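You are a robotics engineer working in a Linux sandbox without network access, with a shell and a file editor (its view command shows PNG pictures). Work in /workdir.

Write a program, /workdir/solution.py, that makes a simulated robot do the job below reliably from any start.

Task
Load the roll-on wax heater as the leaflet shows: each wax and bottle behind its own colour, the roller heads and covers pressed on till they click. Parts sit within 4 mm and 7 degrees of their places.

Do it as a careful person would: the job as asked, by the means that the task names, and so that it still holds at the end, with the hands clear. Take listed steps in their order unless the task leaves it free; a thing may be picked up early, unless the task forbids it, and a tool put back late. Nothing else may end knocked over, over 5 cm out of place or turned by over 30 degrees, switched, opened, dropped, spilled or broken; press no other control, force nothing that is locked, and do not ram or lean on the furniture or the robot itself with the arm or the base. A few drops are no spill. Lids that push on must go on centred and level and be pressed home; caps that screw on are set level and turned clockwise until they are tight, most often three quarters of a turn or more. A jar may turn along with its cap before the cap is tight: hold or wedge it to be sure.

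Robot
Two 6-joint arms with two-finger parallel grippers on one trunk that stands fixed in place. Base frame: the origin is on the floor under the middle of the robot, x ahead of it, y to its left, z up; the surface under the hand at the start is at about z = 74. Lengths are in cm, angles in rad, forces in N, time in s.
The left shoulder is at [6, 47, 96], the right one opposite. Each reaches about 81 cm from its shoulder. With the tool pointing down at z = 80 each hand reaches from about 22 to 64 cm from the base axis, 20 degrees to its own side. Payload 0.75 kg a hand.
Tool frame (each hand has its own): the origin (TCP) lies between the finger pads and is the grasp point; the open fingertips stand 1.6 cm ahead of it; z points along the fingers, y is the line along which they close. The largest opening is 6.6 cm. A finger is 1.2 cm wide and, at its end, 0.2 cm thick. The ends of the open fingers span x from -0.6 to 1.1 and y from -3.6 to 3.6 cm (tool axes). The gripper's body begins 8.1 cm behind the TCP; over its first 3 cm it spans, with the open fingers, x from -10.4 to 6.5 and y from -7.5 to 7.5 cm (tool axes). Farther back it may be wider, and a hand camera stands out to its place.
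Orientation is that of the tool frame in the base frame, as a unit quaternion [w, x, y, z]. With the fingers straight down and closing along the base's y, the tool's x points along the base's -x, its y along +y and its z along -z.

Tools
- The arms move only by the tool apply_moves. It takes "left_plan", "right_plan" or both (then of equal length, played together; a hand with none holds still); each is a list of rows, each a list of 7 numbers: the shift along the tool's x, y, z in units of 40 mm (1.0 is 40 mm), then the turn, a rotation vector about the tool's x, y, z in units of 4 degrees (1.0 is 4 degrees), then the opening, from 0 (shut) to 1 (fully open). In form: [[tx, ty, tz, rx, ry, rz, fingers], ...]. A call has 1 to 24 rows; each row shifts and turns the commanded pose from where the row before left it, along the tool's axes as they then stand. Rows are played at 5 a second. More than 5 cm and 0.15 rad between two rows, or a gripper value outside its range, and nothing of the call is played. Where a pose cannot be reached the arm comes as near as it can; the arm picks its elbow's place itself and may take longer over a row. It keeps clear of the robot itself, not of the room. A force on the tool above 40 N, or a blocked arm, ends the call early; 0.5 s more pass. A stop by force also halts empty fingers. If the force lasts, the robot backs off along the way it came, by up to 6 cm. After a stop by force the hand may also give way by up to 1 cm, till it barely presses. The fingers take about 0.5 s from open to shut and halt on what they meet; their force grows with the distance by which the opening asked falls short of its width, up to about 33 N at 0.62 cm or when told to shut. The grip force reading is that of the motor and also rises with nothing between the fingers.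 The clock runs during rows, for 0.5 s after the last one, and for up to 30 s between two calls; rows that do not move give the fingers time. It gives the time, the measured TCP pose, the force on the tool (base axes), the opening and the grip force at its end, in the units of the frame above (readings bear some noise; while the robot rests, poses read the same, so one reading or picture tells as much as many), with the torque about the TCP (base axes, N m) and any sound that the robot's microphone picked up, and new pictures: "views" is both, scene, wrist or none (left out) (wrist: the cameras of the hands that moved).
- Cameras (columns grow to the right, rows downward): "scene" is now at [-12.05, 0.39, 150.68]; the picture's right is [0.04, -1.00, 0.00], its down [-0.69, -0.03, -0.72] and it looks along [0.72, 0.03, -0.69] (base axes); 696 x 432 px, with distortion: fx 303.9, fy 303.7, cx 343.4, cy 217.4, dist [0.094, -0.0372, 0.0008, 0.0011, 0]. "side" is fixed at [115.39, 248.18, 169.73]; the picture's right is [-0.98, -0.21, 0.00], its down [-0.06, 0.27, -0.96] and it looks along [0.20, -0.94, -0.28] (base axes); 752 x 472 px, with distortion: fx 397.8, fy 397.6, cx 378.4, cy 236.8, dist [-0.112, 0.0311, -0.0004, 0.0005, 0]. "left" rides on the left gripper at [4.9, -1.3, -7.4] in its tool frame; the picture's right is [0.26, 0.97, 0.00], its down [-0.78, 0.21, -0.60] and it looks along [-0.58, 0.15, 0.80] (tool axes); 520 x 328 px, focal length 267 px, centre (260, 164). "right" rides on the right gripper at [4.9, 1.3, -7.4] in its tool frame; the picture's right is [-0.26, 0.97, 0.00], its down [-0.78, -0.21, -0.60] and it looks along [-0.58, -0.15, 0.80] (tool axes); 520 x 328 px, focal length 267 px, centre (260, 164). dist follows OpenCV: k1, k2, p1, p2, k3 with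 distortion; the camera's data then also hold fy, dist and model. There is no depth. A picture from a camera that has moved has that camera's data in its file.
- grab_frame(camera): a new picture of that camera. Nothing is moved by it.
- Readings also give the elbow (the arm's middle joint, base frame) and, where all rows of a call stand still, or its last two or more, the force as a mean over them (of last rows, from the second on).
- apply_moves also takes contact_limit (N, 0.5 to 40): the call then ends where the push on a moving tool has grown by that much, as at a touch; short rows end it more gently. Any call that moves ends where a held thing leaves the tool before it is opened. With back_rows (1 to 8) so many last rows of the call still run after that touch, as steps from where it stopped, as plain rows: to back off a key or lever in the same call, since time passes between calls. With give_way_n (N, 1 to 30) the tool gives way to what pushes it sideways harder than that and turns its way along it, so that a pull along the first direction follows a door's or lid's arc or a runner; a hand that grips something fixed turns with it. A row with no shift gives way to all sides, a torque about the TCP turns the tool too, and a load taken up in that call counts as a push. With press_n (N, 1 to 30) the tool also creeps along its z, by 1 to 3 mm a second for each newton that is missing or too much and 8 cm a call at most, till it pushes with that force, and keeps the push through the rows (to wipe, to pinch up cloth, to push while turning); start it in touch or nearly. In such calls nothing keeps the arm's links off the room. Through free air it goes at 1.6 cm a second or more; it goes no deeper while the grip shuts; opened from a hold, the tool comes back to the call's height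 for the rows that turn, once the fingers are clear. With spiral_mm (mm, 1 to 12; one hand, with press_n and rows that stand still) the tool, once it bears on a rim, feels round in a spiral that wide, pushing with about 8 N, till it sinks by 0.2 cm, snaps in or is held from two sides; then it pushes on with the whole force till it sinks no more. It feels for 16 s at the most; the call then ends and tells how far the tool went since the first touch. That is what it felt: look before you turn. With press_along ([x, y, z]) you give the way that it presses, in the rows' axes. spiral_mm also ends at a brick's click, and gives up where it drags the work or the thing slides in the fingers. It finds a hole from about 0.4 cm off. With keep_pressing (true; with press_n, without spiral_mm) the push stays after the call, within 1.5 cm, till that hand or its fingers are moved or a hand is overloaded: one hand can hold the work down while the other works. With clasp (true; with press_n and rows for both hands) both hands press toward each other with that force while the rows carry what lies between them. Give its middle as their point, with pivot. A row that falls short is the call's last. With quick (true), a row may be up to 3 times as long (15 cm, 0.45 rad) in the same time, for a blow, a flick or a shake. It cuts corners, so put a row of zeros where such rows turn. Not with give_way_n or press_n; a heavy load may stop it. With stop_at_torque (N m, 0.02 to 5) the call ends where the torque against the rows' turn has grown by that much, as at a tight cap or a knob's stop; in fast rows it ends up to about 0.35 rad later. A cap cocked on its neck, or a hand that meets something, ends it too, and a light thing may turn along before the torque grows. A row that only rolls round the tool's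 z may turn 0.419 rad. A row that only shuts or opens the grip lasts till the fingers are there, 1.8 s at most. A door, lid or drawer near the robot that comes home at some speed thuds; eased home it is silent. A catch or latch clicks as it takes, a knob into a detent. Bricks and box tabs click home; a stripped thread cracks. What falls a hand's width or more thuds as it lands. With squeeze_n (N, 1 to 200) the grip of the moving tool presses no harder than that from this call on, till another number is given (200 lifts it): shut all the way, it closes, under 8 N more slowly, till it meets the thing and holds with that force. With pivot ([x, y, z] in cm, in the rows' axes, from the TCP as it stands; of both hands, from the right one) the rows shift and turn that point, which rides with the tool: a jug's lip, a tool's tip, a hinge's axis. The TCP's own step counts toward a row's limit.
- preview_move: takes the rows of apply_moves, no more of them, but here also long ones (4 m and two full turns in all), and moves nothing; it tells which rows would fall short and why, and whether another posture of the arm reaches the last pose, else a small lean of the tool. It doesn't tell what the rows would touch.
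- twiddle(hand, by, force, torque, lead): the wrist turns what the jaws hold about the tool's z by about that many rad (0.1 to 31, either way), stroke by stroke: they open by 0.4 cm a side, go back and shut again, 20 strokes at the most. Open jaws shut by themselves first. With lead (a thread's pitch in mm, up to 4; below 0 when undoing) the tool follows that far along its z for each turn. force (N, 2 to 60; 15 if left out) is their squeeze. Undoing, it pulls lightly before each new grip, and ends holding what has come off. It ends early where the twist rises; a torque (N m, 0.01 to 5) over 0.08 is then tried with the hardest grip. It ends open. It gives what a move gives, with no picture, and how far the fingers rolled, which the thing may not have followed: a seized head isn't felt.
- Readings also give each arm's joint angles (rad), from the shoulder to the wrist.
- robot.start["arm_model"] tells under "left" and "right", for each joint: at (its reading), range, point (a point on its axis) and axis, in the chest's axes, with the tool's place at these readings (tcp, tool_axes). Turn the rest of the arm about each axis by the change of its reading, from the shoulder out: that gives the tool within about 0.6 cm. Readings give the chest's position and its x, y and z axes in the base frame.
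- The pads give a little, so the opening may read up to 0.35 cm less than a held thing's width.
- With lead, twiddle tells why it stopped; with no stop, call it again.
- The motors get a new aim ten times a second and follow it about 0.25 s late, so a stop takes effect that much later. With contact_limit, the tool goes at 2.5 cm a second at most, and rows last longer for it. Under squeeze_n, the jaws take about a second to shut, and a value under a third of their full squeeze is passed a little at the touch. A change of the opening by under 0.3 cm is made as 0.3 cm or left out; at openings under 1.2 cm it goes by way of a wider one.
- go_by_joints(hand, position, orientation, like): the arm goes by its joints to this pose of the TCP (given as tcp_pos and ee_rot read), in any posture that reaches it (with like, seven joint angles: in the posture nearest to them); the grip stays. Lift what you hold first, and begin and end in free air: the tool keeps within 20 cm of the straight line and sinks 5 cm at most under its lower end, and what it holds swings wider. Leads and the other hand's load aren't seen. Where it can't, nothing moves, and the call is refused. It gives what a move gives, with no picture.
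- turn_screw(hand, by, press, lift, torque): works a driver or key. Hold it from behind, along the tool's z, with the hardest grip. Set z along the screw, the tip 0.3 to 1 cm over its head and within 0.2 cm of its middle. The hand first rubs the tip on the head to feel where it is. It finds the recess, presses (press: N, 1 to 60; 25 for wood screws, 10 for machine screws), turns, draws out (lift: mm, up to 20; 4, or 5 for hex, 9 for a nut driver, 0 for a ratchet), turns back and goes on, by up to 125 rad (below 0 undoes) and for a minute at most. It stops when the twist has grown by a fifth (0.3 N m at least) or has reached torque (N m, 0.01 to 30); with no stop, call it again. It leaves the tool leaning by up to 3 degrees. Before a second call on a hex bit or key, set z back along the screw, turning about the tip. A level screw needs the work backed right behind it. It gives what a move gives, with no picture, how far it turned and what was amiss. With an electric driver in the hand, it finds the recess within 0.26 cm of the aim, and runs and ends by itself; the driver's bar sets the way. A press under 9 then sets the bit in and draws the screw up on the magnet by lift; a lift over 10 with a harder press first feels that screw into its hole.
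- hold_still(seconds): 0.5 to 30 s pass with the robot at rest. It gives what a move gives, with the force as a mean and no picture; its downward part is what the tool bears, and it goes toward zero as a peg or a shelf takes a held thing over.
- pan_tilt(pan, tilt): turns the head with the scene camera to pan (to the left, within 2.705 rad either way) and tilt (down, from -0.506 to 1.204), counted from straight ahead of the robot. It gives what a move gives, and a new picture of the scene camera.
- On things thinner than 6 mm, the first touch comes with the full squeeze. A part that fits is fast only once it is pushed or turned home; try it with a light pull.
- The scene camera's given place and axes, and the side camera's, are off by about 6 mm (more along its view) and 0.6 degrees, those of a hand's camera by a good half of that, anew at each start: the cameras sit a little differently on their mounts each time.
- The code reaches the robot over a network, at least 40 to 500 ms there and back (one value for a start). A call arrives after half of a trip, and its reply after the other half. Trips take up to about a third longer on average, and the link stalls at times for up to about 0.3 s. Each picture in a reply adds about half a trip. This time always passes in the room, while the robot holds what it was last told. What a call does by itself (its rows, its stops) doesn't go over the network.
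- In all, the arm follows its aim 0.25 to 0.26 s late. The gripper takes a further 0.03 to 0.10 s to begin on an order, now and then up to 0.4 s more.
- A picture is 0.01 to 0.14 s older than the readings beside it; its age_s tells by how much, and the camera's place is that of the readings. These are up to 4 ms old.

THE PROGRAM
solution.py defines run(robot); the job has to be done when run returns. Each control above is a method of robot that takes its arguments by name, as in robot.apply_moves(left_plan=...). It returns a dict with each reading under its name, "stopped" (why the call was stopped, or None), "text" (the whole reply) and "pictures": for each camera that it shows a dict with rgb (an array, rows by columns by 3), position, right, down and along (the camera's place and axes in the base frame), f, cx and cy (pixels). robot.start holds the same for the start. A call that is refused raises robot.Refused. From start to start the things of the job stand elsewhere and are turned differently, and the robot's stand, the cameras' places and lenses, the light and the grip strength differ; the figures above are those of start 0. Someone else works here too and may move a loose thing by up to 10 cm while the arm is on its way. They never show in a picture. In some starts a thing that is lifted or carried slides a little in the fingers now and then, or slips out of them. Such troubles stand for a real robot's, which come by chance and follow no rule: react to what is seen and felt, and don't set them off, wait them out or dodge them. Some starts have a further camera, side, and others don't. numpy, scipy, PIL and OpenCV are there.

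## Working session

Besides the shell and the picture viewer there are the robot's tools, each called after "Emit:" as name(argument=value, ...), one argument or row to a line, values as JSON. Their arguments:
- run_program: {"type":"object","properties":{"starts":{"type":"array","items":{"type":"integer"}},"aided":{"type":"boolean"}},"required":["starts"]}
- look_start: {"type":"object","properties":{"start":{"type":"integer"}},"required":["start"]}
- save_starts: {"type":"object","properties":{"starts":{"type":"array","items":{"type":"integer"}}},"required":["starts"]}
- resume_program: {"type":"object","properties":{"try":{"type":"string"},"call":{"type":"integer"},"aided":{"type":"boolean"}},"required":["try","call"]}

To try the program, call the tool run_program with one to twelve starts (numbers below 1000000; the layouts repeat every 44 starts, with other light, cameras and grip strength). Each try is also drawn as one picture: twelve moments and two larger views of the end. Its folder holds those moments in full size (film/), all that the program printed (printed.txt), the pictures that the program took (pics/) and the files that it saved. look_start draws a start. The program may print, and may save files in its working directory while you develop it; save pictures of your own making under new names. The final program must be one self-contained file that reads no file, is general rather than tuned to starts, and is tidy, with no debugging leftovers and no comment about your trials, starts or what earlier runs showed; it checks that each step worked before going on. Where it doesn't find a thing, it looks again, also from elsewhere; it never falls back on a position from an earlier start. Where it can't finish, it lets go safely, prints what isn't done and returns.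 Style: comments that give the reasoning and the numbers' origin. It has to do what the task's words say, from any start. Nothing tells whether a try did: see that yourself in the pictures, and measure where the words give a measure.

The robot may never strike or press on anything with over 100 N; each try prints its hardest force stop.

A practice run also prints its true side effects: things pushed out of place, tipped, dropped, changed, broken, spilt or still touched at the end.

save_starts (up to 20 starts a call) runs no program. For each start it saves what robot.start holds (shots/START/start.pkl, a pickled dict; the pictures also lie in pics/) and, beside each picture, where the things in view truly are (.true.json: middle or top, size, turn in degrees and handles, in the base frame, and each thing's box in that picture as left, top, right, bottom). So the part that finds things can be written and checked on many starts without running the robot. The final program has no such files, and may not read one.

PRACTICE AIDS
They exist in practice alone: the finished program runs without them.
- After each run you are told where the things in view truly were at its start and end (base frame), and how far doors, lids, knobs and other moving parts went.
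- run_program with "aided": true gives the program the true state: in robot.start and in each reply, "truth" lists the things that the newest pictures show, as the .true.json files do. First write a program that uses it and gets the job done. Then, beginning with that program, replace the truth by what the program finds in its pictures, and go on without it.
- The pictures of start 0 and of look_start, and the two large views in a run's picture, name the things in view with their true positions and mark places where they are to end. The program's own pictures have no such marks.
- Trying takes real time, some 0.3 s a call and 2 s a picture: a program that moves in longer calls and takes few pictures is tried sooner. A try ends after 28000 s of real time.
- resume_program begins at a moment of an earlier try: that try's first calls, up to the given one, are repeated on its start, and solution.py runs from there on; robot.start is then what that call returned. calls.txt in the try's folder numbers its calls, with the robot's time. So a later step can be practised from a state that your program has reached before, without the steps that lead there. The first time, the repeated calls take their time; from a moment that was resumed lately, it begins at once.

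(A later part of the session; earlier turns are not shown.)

```bash
cd /workdir && cat src/h_take.py
```

```text
class Grip:
    """How a hand is to take a part: the tool's pose in the part's frame, and the part's width there.

    The fingers open by `spare` a side. `hold` is the part's pose in the tool once they have shut."""

    def __init__(self, hand, tool, width, spare=0.9, hold=None):
        self.hand, self.tool, self.width = hand, tool, width
        self.opening, self.hold = min(width + 2 * spare, WIDEST), hold or tool.inverse()

    def like(self, other):
        """Whether the two close along the same line of the part, the same way round."""
        return other is None or self.hold.R[1] @ other.hold.R[1] > 0.99


class Taker(Docker):
    """Picks parts up, and stands those on the table that cannot go to their seats as they are."""
    TILTS = (0, -10, 10, -18, 18, -25, 25, -32, 32)

    def setting(self, hand, seat, hold, spare=12):
        """How to turn a part that is held like this on its seat: (cost, its pose there), or None.

        The readings' error in that posture may not be known yet, hence the `spare` degrees."""
        place, options = self.place_of(seat), []
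        for yaw in seat.kind.yaws:
            pose = place * standing(0, 0, 0, yaw)
            tool = pose * hold.inverse()
            if all(hand.reaches(tool.shifted(height * EZ), spare) for height in (0, max(seat.kind.entry + 3, seat.kind.over + 2))):
                beside = [body for body in self.loaded if not (seat.below and body is seat.below.part)]
                room = gap(hand.bodies(tool, seat.kind.opening)[:2], [*beside, self.PLINTH], 2.0)
                if room > 0.5:
                    # The gripper's long side is best turned away from the other hand, which watches.
                    options.append((8 * (2 - room) + 2 * abs(hand.joints(tool)[5]) + 2 * hand.side * tool.R[1, 0], pose))
        return min(options, key=lambda o: o[0], default=None)

    def elbow_room(self, part, grip):
        """How far, up to 1 cm, the hand stays from other things as it comes in for this grip."""
        tool = part.pose * grip.tool
        return min(gap(grip.hand.bodies(tool.shifted(-back * tool.R[:, 2]), grip.opening),
                       [*self.things(part), self.PLINTH], 1.0) for back in (0, 3))

    def plan(self, seat, part, before=None):
        """The plainest grip in which a hand can bring a standing part to the seat, or None.

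        A tilt about the line of closing brings the wrist nearer at no cost. A tip across that
        line tips the part as the fingers shut, so it is kept for what is out of reach otherwise."""
        kind, options, best = seat.kind, [], (np.inf, None)
        tips = [0] if kind.shape.round else [0, -6, 6, -12, 12, -17, 17, -22, 22, -27, 27]
        for hand, yaw, tilt, tip in itertools.product([before.hand] if before else self.hands, kind.yaws, self.TILTS, tips):
            grip = Grip(hand, kind.grip(yaw, tilt, tip), kind.thickness, hold=kind.grip(yaw, tilt).inverse())
            tool = part.pose * grip.tool
            if part.pose.lean < 12 and grip.like(before) and hand.reaches(tool, 5):
                options.append((abs(tilt) + 1.5 * abs(tip) + 2 * abs(hand.joints(tool)[5]), grip))
        for cost, grip in sorted(options, key=lambda o: o[0]):
            if cost > best[0]:
                break
            room = self.elbow_room(part, grip)
            setting = room > 0.3 and self.setting(grip.hand, seat, grip.hold)
            if setting and cost + setting[0] + 30 * (1 - room) < best[0]:
                best = (cost + setting[0] + 30 * (1 - room), grip)
        return best[1]

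    @staticmethod
    def turns_left(shape, R):
        """How many quarter turns about a line of closing a part in this attitude is from standing."""
        if abs(R[2, 2]) > 0.7:
            return 0 if R[2, 2] > 0 else 2
        return 1 if shape.size[np.argmin(np.abs(R[2, :2]))] < WIDEST - 0.5 else 1.6

    def headroom(self, tool):
        """How far the gripper's body, which begins 8.1 cm behind the TCP, is above the trays' rims."""
        points = gripper_shape(WIDEST).hull
        return tool.carry(points[points[:, 2] < -8])[:, 2].min() - self.RIMS

    def benches(self, hand):
        """Bare table: in the 40 cm wide aisle that the dock came from, and nearer than the trays."""
        return [np.array([x, y, TABLE]) for x, y in (
            (42, self.aisle + 13 * hand.side), (42, self.aisle), (29, 29 * hand.side), (29, 39 * hand.side))]

    def awkwardness(self, part, pose):
        """What it would cost to stand a part up from this pose, coming from over its top end."""
        if pose.lean < 45:
            return 0
        R = turn(EZ, np.degrees(np.arctan2(*pose.R[1::-1, 2]))) @ turn(EY, 36) @ DOWN
        tool = Pose(Body(part.shape, pose).middle, R)
        return min([3 * max(20 - hand.leeway(tool), 0) for hand in self.hands if hand.reaches(tool)
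                    and gap(hand.bodies(tool, WIDEST)[:2], self.things(part), 2) == 2], default=70)

    def landing(self, hand, part, hold):
        """Where to put down a part that is held like this: (cost, its pose there), or None.

        A squat part need not be turned all the way: from 28 degrees it falls upright by itself."""
        shape, options, best = part.shape, [], (np.inf, None)
        leaning = [turn(EX, lean) for lean in (-28, 28) if shape.size[2] < 1.3 * shape.size[1]]
        for R in (R @ turn(EZ, end) for R in shape.rests + leaning for end in range(0, 360, 90 if shape.round else 180)):
            tool = shape.resting(R, self.HOME.p) * hold.inverse()
            tilt, headroom = 180 - tool.lean, self.headroom(tool)
            if abs(tool.R[2, 1]) > 0.26 or tilt > 92 or headroom < 0.3:
                continue
            cost = 150 * self.turns_left(shape, R) + 30 * (0.7 < R[2, 2] < 0.99) + tilt ** 2 / 200 + 10 * max(2 - headroom, 0)
            for (rank, bench), yaw in itertools.product(enumerate(self.benches(hand)), range(0, 360, 30)):
                pose = shape.resting(turn(EZ, yaw) @ R, bench)
                leeway = min(hand.leeway((pose * hold.inverse()).shifted(height * EZ)) for height in (0, 6))
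                if leeway > 3:
                    options.append((cost + 4 * rank + 2 * max(20 - leeway, 0), pose))
        for cost, pose in sorted(options, key=lambda o: o[0]):
            if cost >= best[0]:
                break
            cost += self.awkwardness(part, pose)
            if cost < best[0] and gap([Body(shape, pose)], self.things(part), 3.5) == 3.5 \
                    and gap(hand.bodies(pose * hold.inverse(), WIDEST)[:2], [*self.things(part), self.PLINTH], 2) == 2:
                best = (cost, pose)
        return best[1] and best

    def plan_move(self, part, before=None):
        """The grip that brings a part to a bench nearest to standing, however it lies; or None.

        Among close neighbours the fingers open less, come less far down, or take it near an end."""
        shape, options, tried, best = part.shape, [], set(), (np.inf, None)
        length, height, upright = shape.size[0], shape.blocks[0, 5], part.pose.lean < 30
        points = [(0, (0, 0, height / 2)), (2, (0, 0, 0.8 * height)), (12, (0, 0, height - 0.4))]
        points += [(cost + 10, (x, 0, z)) for cost, (_, _, z) in points for x in (0.9 - length / 2, length / 2 - 0.9)
                   if upright and not shape.round]
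        for axis, sign, tilt in itertools.product(range(3), (1, -1), range(-60, 61, 6)):
            closing, width = sign * part.pose.R[:, axis], shape.size[axis]
            if width > WIDEST - 0.1 or abs(closing[2]) > 0.5 or axis == 2 and not shape.clear:
                continue
            ahead = turn(closing, tilt) @ unit(closing * closing[2] - EZ)
            R = np.c_[np.cross(closing, ahead), closing, ahead]
            for cost, point in points:
                point = np.where(np.arange(3) == axis, (0, 0, shape.size[2] / 2), point)
                tool = Pose(part.pose.carry(point) - R @ (0.35, 0, 1.1), R)
                tool = tool.shifted(max(TABLE + 0.5 - (tool.p + fingertip(R, width + 1))[2], 0) * EZ)
                for hand, spare in itertools.product([before.hand] if before else self.hands, (0.9, 0.45)):
                    grip = Grip(hand, part.pose.inverse() * tool, width, spare)
                    if grip.like(before) and all(hand.reaches(tool.shifted(-back * ahead), 1 if before else 4) for back in (0, 5)):
                        options.append((cost + tilt ** 2 / 170 + 50 * (width + 1.6 - grip.opening), grip))
        for cost, grip in sorted(options, key=lambda o: o[0]):
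            # No single turn gains more than a quarter.
            if cost + 150 * np.ceil(max(self.turns_left(shape, part.pose.R) - 1, 0)) > best[0]:
                break
            # Of the grips that differ only in where they take hold, the plainest that has room will do.
            key = (grip.hand, *grip.tool.R.round(2).flat)
            room = key not in tried and self.headroom(part.pose * grip.tool) > 0.3 and self.elbow_room(part, grip)
            if room > 0.1:
                tried.add(key)
                landing = self.landing(grip.hand, part, grip.hold)
                if landing and cost + landing[0] + 30 * (1 - room) < best[0]:
                    best = (cost + landing[0] + 30 * (1 - room), grip)
        return best[1]

    def seize(self, part, grip, plan):
        """Picks a part up and gives the hand. `plan` renews the grip for what its camera shows."""
        hand, tool = grip.hand, part.pose * grip.tool

        def back(top):
            return (top - (tool.p + fingertip(tool.R))[2]) / abs(tool.R[2, 2]) * -tool.R[:, 2]

        # The first look is from above all loose things, in case one of them has been moved.
        way = back(max(TRAY + 13, part.corners[:, 2].max() + 2.5))
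        above = hand.pulled_in(tool.shifted(way * min(1, 14 / np.linalg.norm(way))))
        if gap(hand.bodies(tool), self.other(hand).bodies(), 8) < 8:
            self.park(self.other(hand))
        hand.fingers = 1
        self.confirm(hand, self.travel(hand, self.raised(hand, above, 2.5), views="wrist"), part)
        for attempt in range(5):
            grip = plan(grip)
            if grip is None:
                raise Trouble("the part is out of reach or hemmed in")
            # The next ones are from where the fingertips are 1 cm above its top.
            tool = part.pose * grip.tool
            way = back(part.corners[:, 2].max() + 1)
            self.confirm(hand, hand.settle(tool.shifted(way), tool.R[:, 2], views="wrist"), part)
            tool = part.pose * grip.tool
            miss = tool.shifted(way).twist_from(hand.pose)
            if np.linalg.norm(miss[3:]) < min(0.7, 0.2 + (grip.opening - grip.width) / 3 + 0.1 * attempt) \
                    and np.linalg.norm(miss[:3]) < np.radians(3 + attempt) and hand.reaches(tool, -2):
                break
        else:
            raise Trouble("the hand did not come to rest over the part")
        hand.fingers, hand.across, hand.hold = grip.opening / WIDEST, grip.width, grip.hold
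        # Near the table a fingertip may come down on a tray's rim; it is then deep enough.
        if hand.meets(*self.way_in(part, grip, way), stride=1.0, contact_limit=14) and hand.pose.p[2] > tool.p[2] + 0.9:
            raise Trouble("the fingers met something on their way down")
        tip = abs((grip.hold * grip.tool).R[2, 1])
        if tip > 0.01:
            # Shutting lightly, the hand follows the part's top as it tips about its foot.
            hand.fingers = 0
            foot = part.pose.p + (grip.width / 2 * tip + 0.1) * EZ
            hand.go(Pose(foot - tool.R @ hand.hold.p, tool.R), stride=0.5, squeeze_n=4)
        hand.grip(0, squeeze_n=200)
        if not hand.grips:
            part.astray = True
            raise Trouble(f"the fingers missed the part (opening {hand.width:.1f} cm)")
        self.loose.remove(part)
        hand.held = part
        hand.go(self.raised(hand, hand.pose, 2.5), stride=1.5)
        self.check_grip(hand)
        return hand

    @staticmethod
    def way_in(part, grip, back):
        """The poses from over a part down round it.

        Where the fingers have but a millimetre to spare, the tool is tipped: its lower finger goes
        down well beside the part and shoves it by 3 mm, and so the other one passes the far edge."""
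        tool = part.pose * grip.tool
        if grip.opening - grip.width > 0.5:
            return tool.shifted(0.7 * back), tool
        closing, depth = tool.R[:, 1], back[2] - 1
        edge = tool.shifted(back * (depth - 0.1) / back[2])
        tips = edge.carry((0, 0, 1.7))
        tipped = Pose(tips, turn(np.cross(closing, EZ), 11)) * Pose(-tips) * edge
        return (tipped.shifted(1.1 * EZ - 0.6 * closing), tipped.shifted(-0.6 * closing), tipped.shifted(0.7 * closing),
                tipped.shifted(0.5 * closing - 0.9 * EZ), tool.shifted(0.4 * closing))

    def check_grip(self, hand):
        if not hand.grips:
            raise Trouble(f"the part has left the fingers (opening {hand.width:.1f} cm)")

    def set_down(self, hand):
        """Puts the held part on a bench, upright if the grip allows; it is then to be looked at anew."""
        part = hand.held
        landing = self.landing(hand, part, hand.hold)
        if landing is None:
            raise Trouble("there is no place to put the part down")

        def tool(height):
            return landing[1].shifted(height * EZ) * hand.hold.inverse()

        self.park(self.other(hand))
        self.travel(hand, self.raised(hand, tool(0), 2.5))
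        self.check_grip(hand)
        hand.settle(tool(1.5), -EZ)
        hand.meets(tool(-0.6), stride=0.5, contact_limit=8)
        hand.grip(WIDEST)
        hand.held, part.pose, part.astray = None, landing[1], True
        self.loose.append(part)
        hand.go(self.raised(hand, hand.pulled_in(hand.pose.shifted(-3 * hand.pose.R[:, 2] + EZ)), 2.5), stride=1.0)

    def take(self, seat):
        """Picks up a part for this seat and gives the hand.

        A part that has fallen or is hemmed in, or else a neighbour of it, is first moved to a bench."""
        for _ in range(6):
            self.find_strays(seat.kind.shape)
            parts = sorted((body for body in self.loose if body.shape is seat.kind.shape), key=lambda b: b.pose.p[0])
            for part in parts:
                grip = self.plan(seat, part)
                if grip:
                    return self.seize(part, grip, partial(self.plan, seat, part))
            neighbours = [body for body in self.loose if body not in parts and gap([body], parts, 3) < 3]
            part, grip = next(((body, grip) for body in parts + neighbours for grip in [self.plan_move(body)] if grip), (0, 0))
            if not grip:
                break
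            self.set_down(self.seize(part, grip, partial(self.plan_move, part)))
        raise Trouble(f"no {seat.kind.name} can be taken")
```

```bash
cd /workdir && cat src/i_load.py src/j_job.py
```

```text
class Loader(Taker):
    """Puts the parts in their seats. One hand works; the other watches it from the side."""

    def posts(self, watcher, target, obstacles):
        """Poses for the watching hand on either side of the row, 90 degrees apart as seen from the target."""
        posts, labels = [], self.dock.pose.carry([(0, -4.6, PLATE)])
        for side in (1, -1):
            options = []
            for off, elevation, distance, below in itertools.product(
                    (45, 35, 55, 25), (14, 20, 28, 36, 46), (24, 28, 32), (16, 8, 22)):
                # The dock sets the picture right, so it is to lie in the half that the fingers leave free.
                over = np.degrees((target[2] - TABLE - RIM - 1) / distance) * np.cos(np.radians(elevation))
                pose = watcher.aimed(target, -watcher.side * (90 + side * off), elevation, distance, below - over)
                if watcher.reaches(pose, 6) and in_sight(pose.carry(watcher.mount.p), labels, None, [self.PLINTH]).all():
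                    options.append((abs(off - 45) + abs(elevation - 26) + 3 * distance + 1.5 * abs(below - 16), pose))
            for _, pose in sorted(options, key=lambda o: o[0]):
                if self.room(watcher, pose, obstacles) > 2.8:
                    posts.append(pose)
                    break
        if not posts:
            raise Trouble("there is no place to watch from")
        return sorted(posts, key=lambda pose: np.linalg.norm(pose.p - watcher.pose.p))

    def take_post(self, seat):
        watcher = self.other(seat.hand)
        watcher.fingers = 1
        if np.linalg.norm(watcher.pose.p - seat.posts[0].p) > 3:
            self.travel(watcher, seat.posts[0])
        return watcher

    def watch(self, watcher, reply=None):
        """The watching hand's picture, set right by the dock and its load."""
        view = watcher.view(reply)
        if lock(view, self.loaded, [*self.other(watcher).bodies(), *self.loose, self.PLINTH], reach=3.0) < 0.38:
            raise Trouble("the dock is not where it was")
        watcher.learn(view)
        view.watching = True
        return view

    def look(self, seat, both=True):
        """A picture of the seat from the post that the watcher stands at, or one from each post."""
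        watcher = self.take_post(seat)
        views = [self.watch(watcher)]
        if both and len(seat.posts) > 1:
            seat.posts.reverse()
            # The straight way would cut in toward the working hand, so the watcher swings round.
            target = self.place_of(seat).p + (seat.kind.entry + 1) * EZ
            middle = watcher.aimed(target, -90 * watcher.side, 42, 29, 16)
            self.travel(watcher, self.raised(watcher, middle, 3, unit(middle.p - target), seat.hand.bodies()))
            views.append(self.watch(watcher, self.travel(watcher, seat.posts[0], views="wrist")))
        return views

    def measure(self, views, part, screens):
        """Fits a part at the dock, and what is already on it, to pictures that show it."""
        screens = [*screens, *self.loose, self.PLINTH]
        others = [body for body in self.loaded if body is not part]
        guesses = [part.pose]
        for view in views:
            trial = copy.copy(view)
            trial.prior = view.frame
            lock(trial, [Body(part.shape, guesses[-1])], [*others, *screens], reach=1.5, rolls=(0, -3, 3))
            guesses.append(view.frame * trial.frame.inverse() * guesses[-1])
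        if part.shape.clear:
            # Its edges are faint beside those that show through it.
            guesses += [part.pose.shifted(0.35 * s * e) for s in (-1, 1) for e in (EX, EY, EZ)]
        results = []
        for part.pose in guesses:
            trials = [copy.copy(view) for view in views]
            for trial in trials:
                if trial.watching:
                    trial.prior, trial.spread = trial.frame, sigmas(0.05, 0.05, 0.02, 0.02)
            fit(trials, [part], [*others, *screens], (3.5, 2.5, 1.6, 1.0))
            surprise = part.pose.twist_from(part.prior) / part.spread
            results.append((merit(part) - 0.15 * surprise @ surprise, part.pose, [t.frame for t in trials]))
        _, part.pose, frames = max(results, key=lambda r: r[0])
        for view, frame in zip(views, frames):
            view.frame = frame
        fit(views, [part, *others], screens, (2, 1.3, 1.0, 0.8))
        return part.support

    def sight(self, seat, both=True):
        """Measures the held part, and so how it truly sits under the hand. Gives whether that is
        as it was thought to be, to the 2.5 mm and 2 degrees that the seats' chamfers take up.

        One picture tells little along its line of sight; there the last measurement holds."""
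        hand, part = seat.hand, seat.hand.held
        views, own = self.look(seat, both or part.shape.clear), []
        self.check_grip(hand)
        part.pose = part.prior = hand.pose * hand.hold
        part.spread = sigmas(3, 3, 0.6, 0.5) if len(views) > 1 else sigmas(0.7, 0.7, 0.08, 0.08)
        if part.shape.clear:
            # The hand's own camera sees the dock through it, and its edges from near by.
            own = [hand.view()]
            if Trace(own[0], self.dock, self.loaded).weight.sum() > 40:
                lock(own[0], self.loaded, [*self.loose, self.PLINTH], reach=1.5)
                part.pose = own[0].frame * hand.hold
        if self.measure(views + own, part, hand.bodies()[:2]) < 0.4:
            raise Trouble("the held part is not to be seen")
        for view in own:
            hand.learn(view)
        surprise = part.pose.twist_from(part.prior)
        if part.shape.clear and np.linalg.norm(surprise[:3]) < np.radians(4):
            # Faint edges give its middle well, but its turn only to 1.5 degrees: that is averaged.
            middle, part.pose = part.middle, part.prior.moved(surprise / 2)
            part.pose = part.pose.shifted(middle - part.middle)
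            surprise = part.pose.twist_from(part.prior)
        hand.hold = hand.pose.inverse() * part.pose
        return np.linalg.norm(surprise[3:]) < 0.25 and np.linalg.norm(surprise[:3]) < np.radians(2)

    def press(self, hand, tool, clicks, limit):
        """Pushes down toward a pose of the tool till the part is home, or the force reads `limit`.

        Some 6 N of that reading are the joints' own friction, and the arm gives 1 cm to 10 N."""
        height, push = hand.pose.p[2] - tool.p[2], 0
        for _ in range(25):
            aim, left = 0, limit + 3 - hand.force[2]
            if height > 0.9:
                aim, push = max(height - np.clip(left / 10, 0.4, 1.5), 0), max(hand.force[2] - 6, 0)
            else:
                push += min(left, 5)
            if hand.meets(tool.shifted(aim * EZ), push=-push * EZ, stride=0.5):
                return
            before, height = height, hand.pose.p[2] - tool.p[2]
            home = hand.clicked if clicks else height < 0.3 and before - height < 0.1
            # Going deeper than the seat allows, the fingers are sliding on the part or past it.
            if home or height < -0.5 or hand.force[2] > limit and before - height < 0.2:
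                break
        hand.go(tool.shifted(height * EZ), push=-2 * EZ)

    def put(self, hand, seat):
        """Brings the held part into its seat and lets go of it."""
        kind, part = seat.kind, hand.held
        setting = self.setting(hand, seat, hand.hold, spare=2)
        if setting is None:
            raise Trouble(f"the {kind.name} cannot be brought to its seat in this grip")
        way_round = self.place_of(seat).inverse() * setting[1]

        def tool(height=0):
            return (self.place_of(seat) * way_round).shifted(height * EZ) * hand.hold.inverse()

        def line_up(height, both, rounds=3):
            for _ in range(rounds):
                hand.settle(tool(height), -EZ, 1 if hand.trimmed else 2)
                if self.sight(seat, both):
                    break
                both = True
            return hand.run_up(tool(height), -EZ)

        def on_rim():
            return not hand.clicked and hand.pose.p[2] - tool().p[2] > kind.entry - 0.32

        first = self.raised(hand, tool(kind.over + 1), 2.0)
        seat.hand, seat.attitude, hand.clicked = hand, tool().R, False
        seat.posts = self.posts(self.other(hand), setting[1].p + (kind.entry + 1) * EZ,
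                                hand.bodies(tool(), WIDEST) + hand.bodies(first))
        self.take_post(seat)
        self.travel(hand, first)
        self.sight(seat)
        hand.go(hand.pulled_in(tool(part.pose.p[2] - setting[1].p[2])), stride=1.5)
        hand.go(tool(kind.over + 1.2), stride=1.5, contact_limit=12)
        if kind.over > kind.entry and all(
                hand.meets(*line_up(kind.over + 0.7, True, rounds), tool(kind.entry + 1), stride=1.0, contact_limit=12)
                for rounds in (1, 2, 3)):
            # Both ends of a clear cover look alike. One that never passes the roller is shut below.
            hand.hold = hand.hold * Pose(kind.shape.size[2] * EZ, turn(EX, 180))
            raise Trouble(f"the {kind.name} is upside down")
        for attempt in range(5):
            # A part that meets a rim instead of the opening stays behind by the 7 mm of this try.
            hand.go(*line_up(kind.entry + 0.5, attempt > 0), tool(kind.entry - 0.7), stride=0.5)
            if on_rim():
                hand.go(tool(kind.entry - 0.7), push=-4 * EZ)
            if on_rim():
                self.feel_round(hand, self.place_of(seat))
            if not on_rim():
                break
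            hand.go(tool(kind.entry + 0.5), stride=0.5)
        else:
            raise Trouble(f"the {kind.name} does not go in")
        self.press(hand, tool(), kind.clicks, 28)
        # If it has slid in the fingers, it is higher than they tell, never lower than its seat.
        part.pose = hand.pose * hand.hold
        part.pose = part.pose.shifted(max(setting[1].p[2] - part.pose.p[2], 0) * EZ)
        hand.grip(kind.opening)
        hand.held, seat.part = None, part

    @staticmethod
    def feel_round(hand, place):
        """Lets the robot's spiral search take a part from the rim into the opening at `place`."""
        # The search always ends as a stop; how far the part sank is judged afterwards.
        with suppress(Trouble):
            hand.play([], still=2, press_n=9, spiral_mm=4, press_along=list(map(float, -hand.pose.R[2])))
        part = hand.pose * hand.hold
        hand.hold = hand.pose.inverse() * part.shifted((place.p - part.p) * (1, 1, 0))

    def secure(self, seat):
        """Checks that a part sits as it should, and presses it home if it only stands proud.

        One that is askew or gone counts as loose again."""
        hand, kind, part = seat.hand, seat.kind, seat.part
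        for attempt in range(4):
            hand.go(self.raised(hand, hand.pose, 2.5), stride=1.5)
            part.prior, part.spread = part.pose, sigmas(1.5, 2, 0.3, 0.4)
            seen = self.measure(self.look(seat), part, hand.bodies()) > 0.4
            place = self.place_of(seat)
            miss = part.pose.p - place.p
            askew = max(part.pose.lean, 0 if kind.shape.round else abs(wrap(part.pose.yaw - place.yaw, 180)))
            # Three quarters of the task's 4 mm and 7 degrees leave room for the error of measuring.
            in_line = seen and np.linalg.norm(miss[:2]) < 0.3 and askew < 5.2
            if hand.clicked if kind.clicks else in_line and miss[2] < 0.25:
                pose = part.pose if in_line else place
                part.pose = part.prior = standing(*pose.p[:2], place.p[2], pose.yaw)
                part.spread, seat.done = sigmas(0.2, 0.7, 0.04, 0.03), True
                return
            if attempt == 3 or not seen or np.linalg.norm(miss[:2]) > 0.4 or askew > 9:
                break
            self.poke(seat, miss[2])
            part.pose = part.pose.shifted(-miss[2] * EZ)
        seat.part, part.astray = None, not seen
        self.loose.append(part)
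        raise Trouble(f"the {kind.name} does not sit as it should")

    def poke(self, seat, height):
        """Presses on the top of a part that stands `height` above its seat.

        Fingertips 6 mm apart stand firmly on a flat top, and astride the crest of a roller."""
        hand, kind = seat.hand, seat.kind
        top = self.place_of(seat).p + kind.shape.size[2] * EZ
        corner = fingertip(seat.attitude) @ seat.attitude
        tool = Pose(top - seat.attitude @ (corner * (1, 0, 1)), seat.attitude)
        hand.fingers = 0.6 / WIDEST
        self.travel(hand, self.raised(hand, tool.shifted(height * EZ), 2.5))
        hand.settle(tool.shifted((height + 0.8) * EZ), -EZ)
        self.press(hand, tool, kind.clicks, 33)
        hand.go(tool.shifted((height + 1.5) * EZ))
        hand.fingers = 1


class Job(Loader):
    """Works through the leaflet, and begins a step afresh when it goes wrong."""

    def withdraw(self, hand, seat):
        """Gets a hand clear, straight up, and takes note if it has lost its part."""
        part = hand.held
        if part and not hand.grips:
            hand.held, part.pose = None, hand.pose * hand.hold
            if seat and np.linalg.norm((part.pose.p - self.place_of(seat).p)[:2]) < 1 and seat.hand is hand:
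                seat.part, part.pose = part, Pose(self.place_of(seat).p, part.pose.R)
            else:
                part.pose, part.astray = standing(*part.pose.p[:2], TABLE, part.pose.yaw), True
                self.loose.append(part)
        if not hand.held and hand.fingers < 1:
            hand.grip(min(hand.width + 1.8, WIDEST))
        if self.room(hand, hand.pose, ()) < 2.5:
            hand.go(self.raised(hand, hand.pose, 3), stride=1.5)

    def regroup(self, seat, attempt):
        """Clears the hands. Where trouble lasts, finds the dock anew and gives up the present grip."""
        for hand in self.hands:
            self.withdraw(hand, seat)
        if attempt > 1:
            self.find_dock()
            if any(seat.part for seat in self.seats) or any(hand.held for hand in self.hands):
                self.locate_dock()
            else:
                self.slide_dock()
        for hand in self.hands:
            if hand.held and (attempt % 2 or (hand.pose * hand.hold).lean > 45):
                self.set_down(hand)

    def fill(self, seat):
        """Gets a seat filled in seven tries at the most, and leaves both hands empty."""
        for attempt in range(7):
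            with self.reported(seat.name):
                if attempt:
                    self.regroup(seat, attempt)
                if not seat.part:
                    self.put(next((hand for hand in self.hands if hand.held), None) or self.take(seat), seat)
                return self.secure(seat)
        self.let_go(seat)

    def let_go(self, seat=None):
        for hand in self.hands:
            with self.reported(f"letting go with the {hand.name} hand"):
                self.withdraw(hand, seat)
                if hand.held:
                    self.set_down(hand)

    def prepare(self):
        """Finds everything, and brings the dock within reach. Gives whether that worked."""
        for _ in range(3):
            with self.reported("dock"):
                self.let_go()
                self.find_dock()
                if not self.loose:
                    self.survey()
                self.slide_dock()
                return True
        return False

    @contextmanager
    def reported(self, step):
        """Ends a step that goes wrong, and says why."""
        try:
            yield
        except (Trouble, self.robot.Refused) as trouble:
            print(f"{step}: {trouble}")


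def run(robot):
    job = Job(robot)
    if job.prepare():
        for seat in job.seats:
            if seat.after is None or seat.after.done:
                job.fill(seat)
    job.let_go()
    for hand in job.hands:
        with job.reported(f"clearing the {hand.name} hand"):
            job.park(hand)
    left = [seat.name for seat in job.seats if not seat.done]
    print("Not done: " + ", ".join(left) + "." if left else "The wax heater is loaded.")
```

```bash
cd /workdir && cat src/a_geom.py src/b_shapes.py src/b_parts.py
```

```text
import copy
import itertools
import re
from collections import Counter
from contextlib import contextmanager, suppress
from functools import cached_property, lru_cache, partial

import cv2
import numpy as np
from scipy.spatial.transform import Rotation

# ---------------------------------------------------------------- geometry
# Lengths are cm and angles degrees unless a name or comment says otherwise.
EX, EY, EZ = np.eye(3)


def unit(v):
    return v / np.maximum(np.linalg.norm(v, axis=-1, keepdims=True), 1e-12)


def turn(axis, degrees):
    return Rotation.from_rotvec(np.radians(degrees) * unit(np.asarray(axis, float))).as_matrix()


def rotvec(R):
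    return Rotation.from_matrix(R).as_rotvec()


def wrap(degrees, period=360.0):
    return (degrees + period / 2) % period - period / 2


class Pose:
    """A rigid placement: rotation matrix R and position p."""

    def __init__(self, p=(0, 0, 0), R=np.eye(3)):
        self.p, self.R = np.array(p, float), np.array(R, float)

    def __mul__(self, other):
        return Pose(self.p + self.R @ other.p, self.R @ other.R)

    def inverse(self):
        return Pose(-self.R.T @ self.p, self.R.T)

    def carry(self, points):
        return np.asarray(points, float) @ self.R.T + self.p

    def shifted(self, shift):
        return Pose(self.p + shift, self.R)

    def moved(self, twist):
        """Turned about its own origin by twist[:3] (rad), shifted by twist[3:]; base axes."""
        return Pose(self.p + twist[3:], Rotation.from_rotvec(twist[:3]).as_matrix() @ self.R)

    def twist_from(self, other):
        return np.r_[rotvec(self.R @ other.R.T), self.p - other.p]

    @property
    def yaw(self):
        return np.degrees(np.arctan2(self.R[1, 0], self.R[0, 0]))

    @property
    def lean(self):
        return np.degrees(np.arccos(np.clip(self.R[2, 2], -1, 1)))


def standing(x, y, z, yaw):
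    return Pose((x, y, z), turn(EZ, yaw))


def sigmas(lean, yaw, across, height):
    """Standard deviations of a twist from those of lean, yaw (degrees), place and height."""
    return np.r_[np.radians([lean, lean, yaw]), across, across, height]


# ------------------------------------------------------------------ shapes
COLOURS = ("blue", "honey", "rose", "aloe", "purple", "pale", "dull", "lilac")


class Shape:
    """What a thing shows to a camera: its edges, and the convex blocks that hide what is behind.

    The origin is the middle of the foot, x runs along the length and z is up. Each edge sample
    has a direction and a contrast: +1 where the side given by `side` is the brighter one, -1
    where it is the darker one, 0 where that depends on light and background."""

    def __init__(self, size, clear=False, hand=False, spacing=0.6, falls=((EX, 90), (EY, 90))):
        self.samples, self.blocks, self.rods, self.spots = [], [], [], []
        self.size, self.clear, self.hand, self.spacing = np.array(size, float), clear, hand, spacing
        self.round = size[0] == size[1]
        # The attitudes in which it can rest: standing, and turned over as `falls` tells.
        self.rests = [np.eye(3)] + [turn(*fall) for fall in falls]

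    def line(self, a, b, side=(0, 0, 0), contrast=0, weight=1.0, margin=0.25):
        a, b = np.array(a, float), np.array(b, float)
        length = np.linalg.norm(b - a)
        count = max(1, int(round((length - 2 * margin) / self.spacing)))
        for s in margin + (np.arange(count) + 0.5) / count * (length - 2 * margin):
            self.samples.append(np.r_[a + (b - a) * s / length, (b - a) / length, side, contrast, weight])

    def rectangle(self, size, z, at=(0, 0), **edge):
        corners = [np.array([at[0] + i * size[0] / 2, at[1] + j * size[1] / 2, z])
                   for i, j in ((-1, -1), (1, -1), (1, 1), (-1, 1))]
        for a, b in zip(corners, corners[1:] + corners[:1]):
            self.line(a, b, side=np.cross(EZ, unit(b - a)), **edge)

    def uprights(self, size, low, high, at=(0, 0), **edge):
        for i in (-1, 1):
            for j in (-1, 1):
                x, y = at[0] + i * size[0] / 2, at[1] + j * size[1] / 2
                self.line((x, y, low), (x, y, high), **edge)

    def circle(self, radius, z, at=(0, 0), side=None, contrast=0, weight=1.0):
        for a in np.linspace(0, 2 * np.pi, int(2 * np.pi * radius / self.spacing), endpoint=False):
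            out = np.array([np.cos(a), np.sin(a), 0])
            self.samples.append(np.r_[(*at, z) + radius * out, np.cross(EZ, out), side or -out, contrast, weight])

    def block(self, size, low, high, at=(0, 0)):
        self.blocks.append((at[0], at[1], size[0] / 2, size[1] / 2, low, high, False))

    def rod(self, a, b, radius):
        self.rods.append((np.array(a, float), np.array(b, float), radius))

    def cylinder(self, radius, low, high, at=(0, 0)):
        self.rod((*at, low), (*at, high), radius)
        self.blocks.append((at[0], at[1], radius, radius, low, high, True))

    def paint(self, colour, xs, ys, zs):
        """Marks a grid of points on the surface as having this colour."""
        self.spots += [(x, y, z, COLOURS.index(colour)) for x in xs for y in ys for z in zs]

    def box(self, size, low, high, at=(0, 0), **edge):
        self.block(size, low, high, at)
        self.rectangle(size, low, at, **edge)
        self.rectangle(size, high, at, **edge)
        self.uprights(size, low, high, at, **edge)

    def walls(self, outer, inner, low, high, at=(0, 0)):
        for s in (-1, 1):
            self.block(((outer[0] - inner[0]) / 2, outer[1]), low, high,
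                       (at[0] + s * (outer[0] + inner[0]) / 4, at[1]))
            self.block((outer[0], (outer[1] - inner[1]) / 2), low, high,
                       (at[0], at[1] + s * (outer[1] + inner[1]) / 4))

    def include(self, other, at):
        self.samples += list(other.samples + np.r_[at, np.zeros(8)])
        self.blocks += list(other.blocks + (at[0], at[1], 0, 0, at[2], at[2], 0))
        self.spots += list(other.spots + (*at, 0))
        self.rods += [(a + at, b + at, radius) for a, b, radius in other.rods]

    def finish(self):
        self.samples = np.array(self.samples, float).reshape(-1, 11)
        self.blocks = np.array(self.blocks, float).reshape(-1, 7)
        self.spots = np.array(self.spots, float).reshape(-1, 4)
        return self

    @cached_property
    def hull(self):
        """Points along the edges of the blocks, at most 1.5 cm apart."""
        points = []
        for x, y, half_x, half_y, low, high, is_round in self.blocks:
            half = np.array([half_x, half_y, (high - low) / 2])
            lattice = np.array(list(itertools.product(*(np.linspace(-1, 1, 2 + int(h / 0.75)) for h in half))))
            lattice = lattice[(np.abs(lattice) == 1).sum(1) >= 2]
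            if is_round:
                lattice[:, :2] = unit(lattice[:, :2])
            points.append(lattice * half + (x, y, (low + high) / 2))
        return np.vstack(points)

    def resting(self, R, place):
        """The pose in this attitude with the middle over `place` and the lowest point level with it."""
        x, y, _ = R[:, 2] * self.size[2] / 2
        return Pose(place - np.array([x, y, (self.hull @ R[2]).min()]), R)

    def distance(self, points):
        """From the nearest of these points (own axes) to the nearest block."""
        b = self.blocks
        flat = np.abs(points[:, None, :2] - b[:, :2])
        level = np.where(b[:, 6], np.maximum(np.linalg.norm(flat, axis=2) - b[:, 2], 0),
                         np.linalg.norm(np.maximum(flat - b[:, 2:4], 0), axis=2))
        height = np.maximum(np.maximum(b[:, 4] - points[:, 2:], points[:, 2:] - b[:, 5]), 0)
        return np.hypot(level, height).min()

    def edges(self, eye):
        """The edge samples, with the outlines of round parts as seen from `eye` (own axes)."""
        rows = [self.samples]
        for a, b, radius in self.rods:
            axis = unit(b - a)
            towards = eye - a - axis * (axis @ (eye - a))
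            cos = min(radius / max(np.linalg.norm(towards), 1e-6), 1)
            steps = np.arange(0.4, np.linalg.norm(b - a) - 0.3, self.spacing)[:, None]
            for s in (-1, 1):
                out = cos * unit(towards) + s * np.sqrt(1 - cos ** 2) * np.cross(axis, unit(towards))
                rows.append(np.c_[a + radius * out + steps * axis,
                                  np.tile(np.r_[axis, -out, 0, 1], (len(steps), 1))])
        return np.vstack(rows)

    def hides(self, eye, points):
        """Which points lie behind a block as seen from `eye` (all in own axes).

        The blocks count 0.3 mm smaller, so that a point on a near edge is not hidden by them."""
        hidden = np.zeros(len(points), bool)
        if not len(self.blocks) or not len(points):
            return hidden
        b = self.blocks
        ray = points - eye
        ray = np.where(np.abs(ray) < 1e-9, 1e-9, ray)[:, None]
        low = np.c_[b[:, :2] - b[:, 2:4], b[:, 4]] + 0.03
        high = np.c_[b[:, :2] + b[:, 2:4], b[:, 5]] - 0.03
        t0, t1 = (low - eye) / ray, (high - eye) / ray
        enter, leave = np.minimum(t0, t1).max(2), np.maximum(t0, t1).min(2)
        for k in np.flatnonzero(b[:, 6]):
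            d, o = ray[:, 0, :2], eye[:2] - b[k, :2]
            a, mid = (d * d).sum(1), -d @ o
            square = mid ** 2 - a * (o @ o - (b[k, 2] - 0.03) ** 2)
            root = np.sqrt(np.maximum(square, 0))
            enter[:, k] = np.maximum(enter[:, k], (mid - root) / a)
            leave[:, k] = np.where(square > 0, np.minimum(leave[:, k], (mid + root) / a), -1)
        return ((enter < leave) & (enter < 1) & (leave > 0)).any(1)



# ------------------------------------------------------------------- parts
# All sizes were measured by fitting these models to close pictures from the hand cameras.
TABLE, TRAY = 74.0, 74.4
AREA = np.array([[19, -58, 70], [76, 60, 80]])
WAXES = ("honey", "rose", "aloe")
PLATE, RIM, FLOOR = 1.35, 3.35, 0.55
SOCKETS = {"honey": (-8.0, 0.76), "rose": (0.0, 0.76), "aloe": (8.0, 0.76)}
RINGS = {"blue": (-14.6, 0.76), "purple": (14.6, 0.76)}


def dock_shape(load=()):
    """The dock, as one with the shapes that stand on it at the given places."""
    s = Shape((34.5, 9.8, RIM))
    for shape, foot in load:
        if not shape.clear:
            s.include(shape, foot)
    s.block((34.2, 9.5), 0, PLATE - 0.1)
    s.rectangle((34.4, 9.7), PLATE - 0.1, contrast=1, weight=0.3, margin=0.8)
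    outer, inner, chamfer = (7.57, 4.92), (6.56, 3.97), (6.96, 4.25)
    for colour, at in SOCKETS.items():
        s.walls(outer, inner, PLATE, RIM - 0.25, at)
        s.walls(outer, chamfer, PLATE, RIM, at)
        s.rectangle(outer, PLATE, at, contrast=-1)
        s.rectangle(outer, RIM, at, weight=0.7)
        s.uprights(outer, PLATE, RIM, at, weight=0.7)
        s.rectangle(inner, PLATE, at, contrast=1)
        s.rectangle(chamfer, RIM, at, weight=0.3)
        s.rectangle((6.57, 2.18), PLATE, (at[0], -3.2), margin=0.4)
        s.paint(colour, at[0] + np.linspace(-2.8, 2.8, 5), (-4.0, -2.4), [PLATE])
    for colour, at in RINGS.items():
        s.cylinder(2.03, PLATE, RIM, at)
        s.circle(2.03, PLATE, at, contrast=-1)
        s.circle(2.03, RIM, at, weight=0.7)
        s.rectangle((3.56, 2.18), PLATE, (at[0], -3.2), margin=0.4)
        s.paint(colour, at[0] + np.array([-1.4, -1.2, 1.2, 1.4]), (-3.8, -2.6), [PLATE])
    return s.finish()


def piece_shape():
    s = Shape((6.4, 3.8, 8.5), falls=((EX, 90), (EY, 90), (EX, 180)))
    s.box((6.4, 3.8), 0, 7.8)
    s.walls((5.8, 3.16), (5.1, 2.5), 7.7, 8.2)
    s.walls((5.8, 3.16), (5.5, 2.86), 7.7, 8.5)
    for size, z, weight in (((5.8, 3.16), 7.8, 0.7), ((5.8, 3.16), 8.5, 0.7), ((5.1, 2.5), 7.8, 0.7), ((5.1, 2.5), 8.2, 0.4)):
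        s.rectangle(size, z, weight=weight)
    s.uprights((5.8, 3.16), 7.8, 8.5, weight=0.7)
    # The window is an oval.
    oval = [(0, 4.0), (0.63, 4.27), (0.89, 4.9), (0.89, 5.9), (0.63, 6.53), (0, 6.8)]
    for y, k, (a, b) in itertools.product((-1.9, 1.9), (-1, 1), itertools.pairwise(oval)):
        s.line((k * a[0], y, a[1]), (k * b[0], y, b[1]), side=(k * (b[1] - a[1]), 0, a[0] - b[0]), contrast=1, margin=0)
    s.paint("purple", (-2.4, 2.4), (-1.9, 1.9), (2.6, 4.8, 7))
    s.paint("purple", (-3.2, 3.2), (-1, 1), (2.6, 4.8, 7))
    s.paint("purple", (-1.2, 0, 1.2), (-0.5, 0.5), [7.8])
    return s.finish()


def cartridge_shape(colour):
    s = Shape((5.0, 2.4, 10.6))
    s.box((5.0, 2.4), 0, 9.8)
    s.box((4.2, 1.56), 9.8, 10.42, weight=0.5)
    s.rectangle((4.09, 1.24), 10.6, weight=0.5)
    s.block((4.09, 1.24), 10.42, 10.6)
    for y in (-1.2, 1.2):
        for k, z in ((-1, 2.6), (1, 7.45)):
            s.line((k * 2.03, y, 2.6), (k * 2.03, y, 7.45), side=(-k, 0, 0), contrast=1)
            s.line((-2.03, y, z), (2.03, y, z), side=(0, 0, -k), contrast=1)
    s.paint(colour, (-1.8, 0, 1.8), (-1.2, 1.2), (0.7, 8, 9.3))
    s.paint(colour, (-2.5, 2.5), (-0.6, 0.6), (1, 5, 9))
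    s.paint(colour, (-1.5, 0, 1.5), [0], [10.6])
    return s.finish()


def head_shape():
    s = Shape((5.0, 2.4, 2.8), falls=((EX, 111), (EY, 90), (EX, 175)))
    s.box((5.0, 2.4), 0, 1.38)
    s.rectangle((4.25, 1.62), 0, contrast=-1)
    s.rod((-2.2, 0, 2.14), (2.2, 0, 2.14), 0.66)
    s.block((4.6, 0.9), 1.38, 2.6)
    for x in (-2.5, 2.5):
        s.block((0.25, 1.38), 1.38, 2.68, (x * 0.95, 0))
        s.line((x, -0.69, 2.68), (x, 0.69, 2.68))
        for y in (-0.69, 0.69):
            s.line((x, y, 1.38), (x, y, 2.68))
    s.paint("pale", (-1.8, 0, 1.8), (-1.2, 1.2), [0.7])
    s.paint("pale", (-1.8, 0, 1.8), [0], [2.7])
    s.paint("dull", (-3.4, 3.4), (-0.8, 0.8), [0.6])
    s.paint("dull", (-1.2, 1.2), (-2.2, 2.2), [0])
    return s.finish()


def cover_shape():
    s = Shape((6.4, 3.8, 5.85), clear=True)
    s.box((6.4, 3.8), 0, 5.85)
    s.paint("lilac", (-2.4, 0, 2.4), (-1.2, 1.2), [5.85])
    s.paint("lilac", (-2.4, 2.4), (-1.9, 1.9), (1, 4))
    s.paint("lilac", (-3.2, 3.2), [0], (1, 4))
    return s.finish()


def bottle_shape(colour):
    s = Shape((3.2, 3.2, 9.45), falls=((EX, 90),))
    s.cylinder(1.62, 0, 6.6)
    s.block((2, 2), 6.6, 7.5)
    s.cylinder(1.15, 7.5, 9.4)
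    for z in (7.5, 9.4):
        s.circle(1.15, z)
    for z, side in ((1.35, 1), (1.95, -1)):
        s.circle(1.62, z, side=(0, 0, side), contrast=1)
    s.circle(1.52, 0.05, weight=0.5)
    s.paint(colour, (-1.62, 1.62), [0], (2.5, 4, 6))
    s.paint(colour, [0], (-1.62, 1.62), (2.5, 4, 6))
    s.paint("pale", (-0.5, 0.5), (-0.5, 0.5), [9.4])
    return s.finish()


def finger_corners(width, side, z):
    """The section of a finger at the tool's z: it is a wedge that widens toward the hand."""
    back = 1.7 - z
    return [(x, side * (width / 2 + y), z)
            for x in (-0.3 - 0.3 * back, 0.95 + 0.25 * back) for y in (0, 0.2 + 0.42 * back)]


def fingertip(R, width=0):
    """The lowest corner of the fingertips, from the TCP of a tool that is turned like this."""
    return min((R @ corner for side in (-1, 1) for corner in finger_corners(width, side, 1.7)), key=lambda c: c[2])


def block_shape(size):
    s = Shape(size)
    s.block(size[:2], 0, size[2])
    return s.finish()


@lru_cache
def gripper_shape(width):
    """The hand as blocks: fingers in steps, their rail, the brackets across it, the motor."""
    s = Shape((21, 15, -20), hand=True)
    for side in (-1, 1):
        for high, low in itertools.pairwise((1.7, 0.6, -0.6, -1.8, -3.2, -5, -8.1)):
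            corners = np.array(finger_corners(width, side, max((low + high) / 2 - 0.2, -5.5)))[:, :2]
            s.block(np.ptp(corners, axis=0), low, high, corners.mean(0))
    s.block((6.4, 15), -11.1, -8.1)
    s.block((16.9, 5.4), -12.5, -8.1, (-1.95, 0))
    s.block((7.5, 7.5), -20, -11.1)
    return s.finish()


def finger_outline():
    """The edges of the open fingers as their own camera sees them against a lighter ground."""
    s = Shape((0, 0, 0), spacing=0.25)
    for k in (-1, 1):
        near, far = (0.84, k * 3.3, 1.62), (-0.17, k * 3.3, 1.58)
        s.line(near, far, side=(0, k, 0), contrast=-1, margin=0.1)
        s.line(far, (-1.89, k * 3.74, -3.5), side=(0, k, 0), contrast=-1, margin=0.1)
        s.line(near, (1.99, k * 5.66, -3.95), side=(-1, 0, 0), contrast=-1, margin=0.1)
    return s.finish()
```

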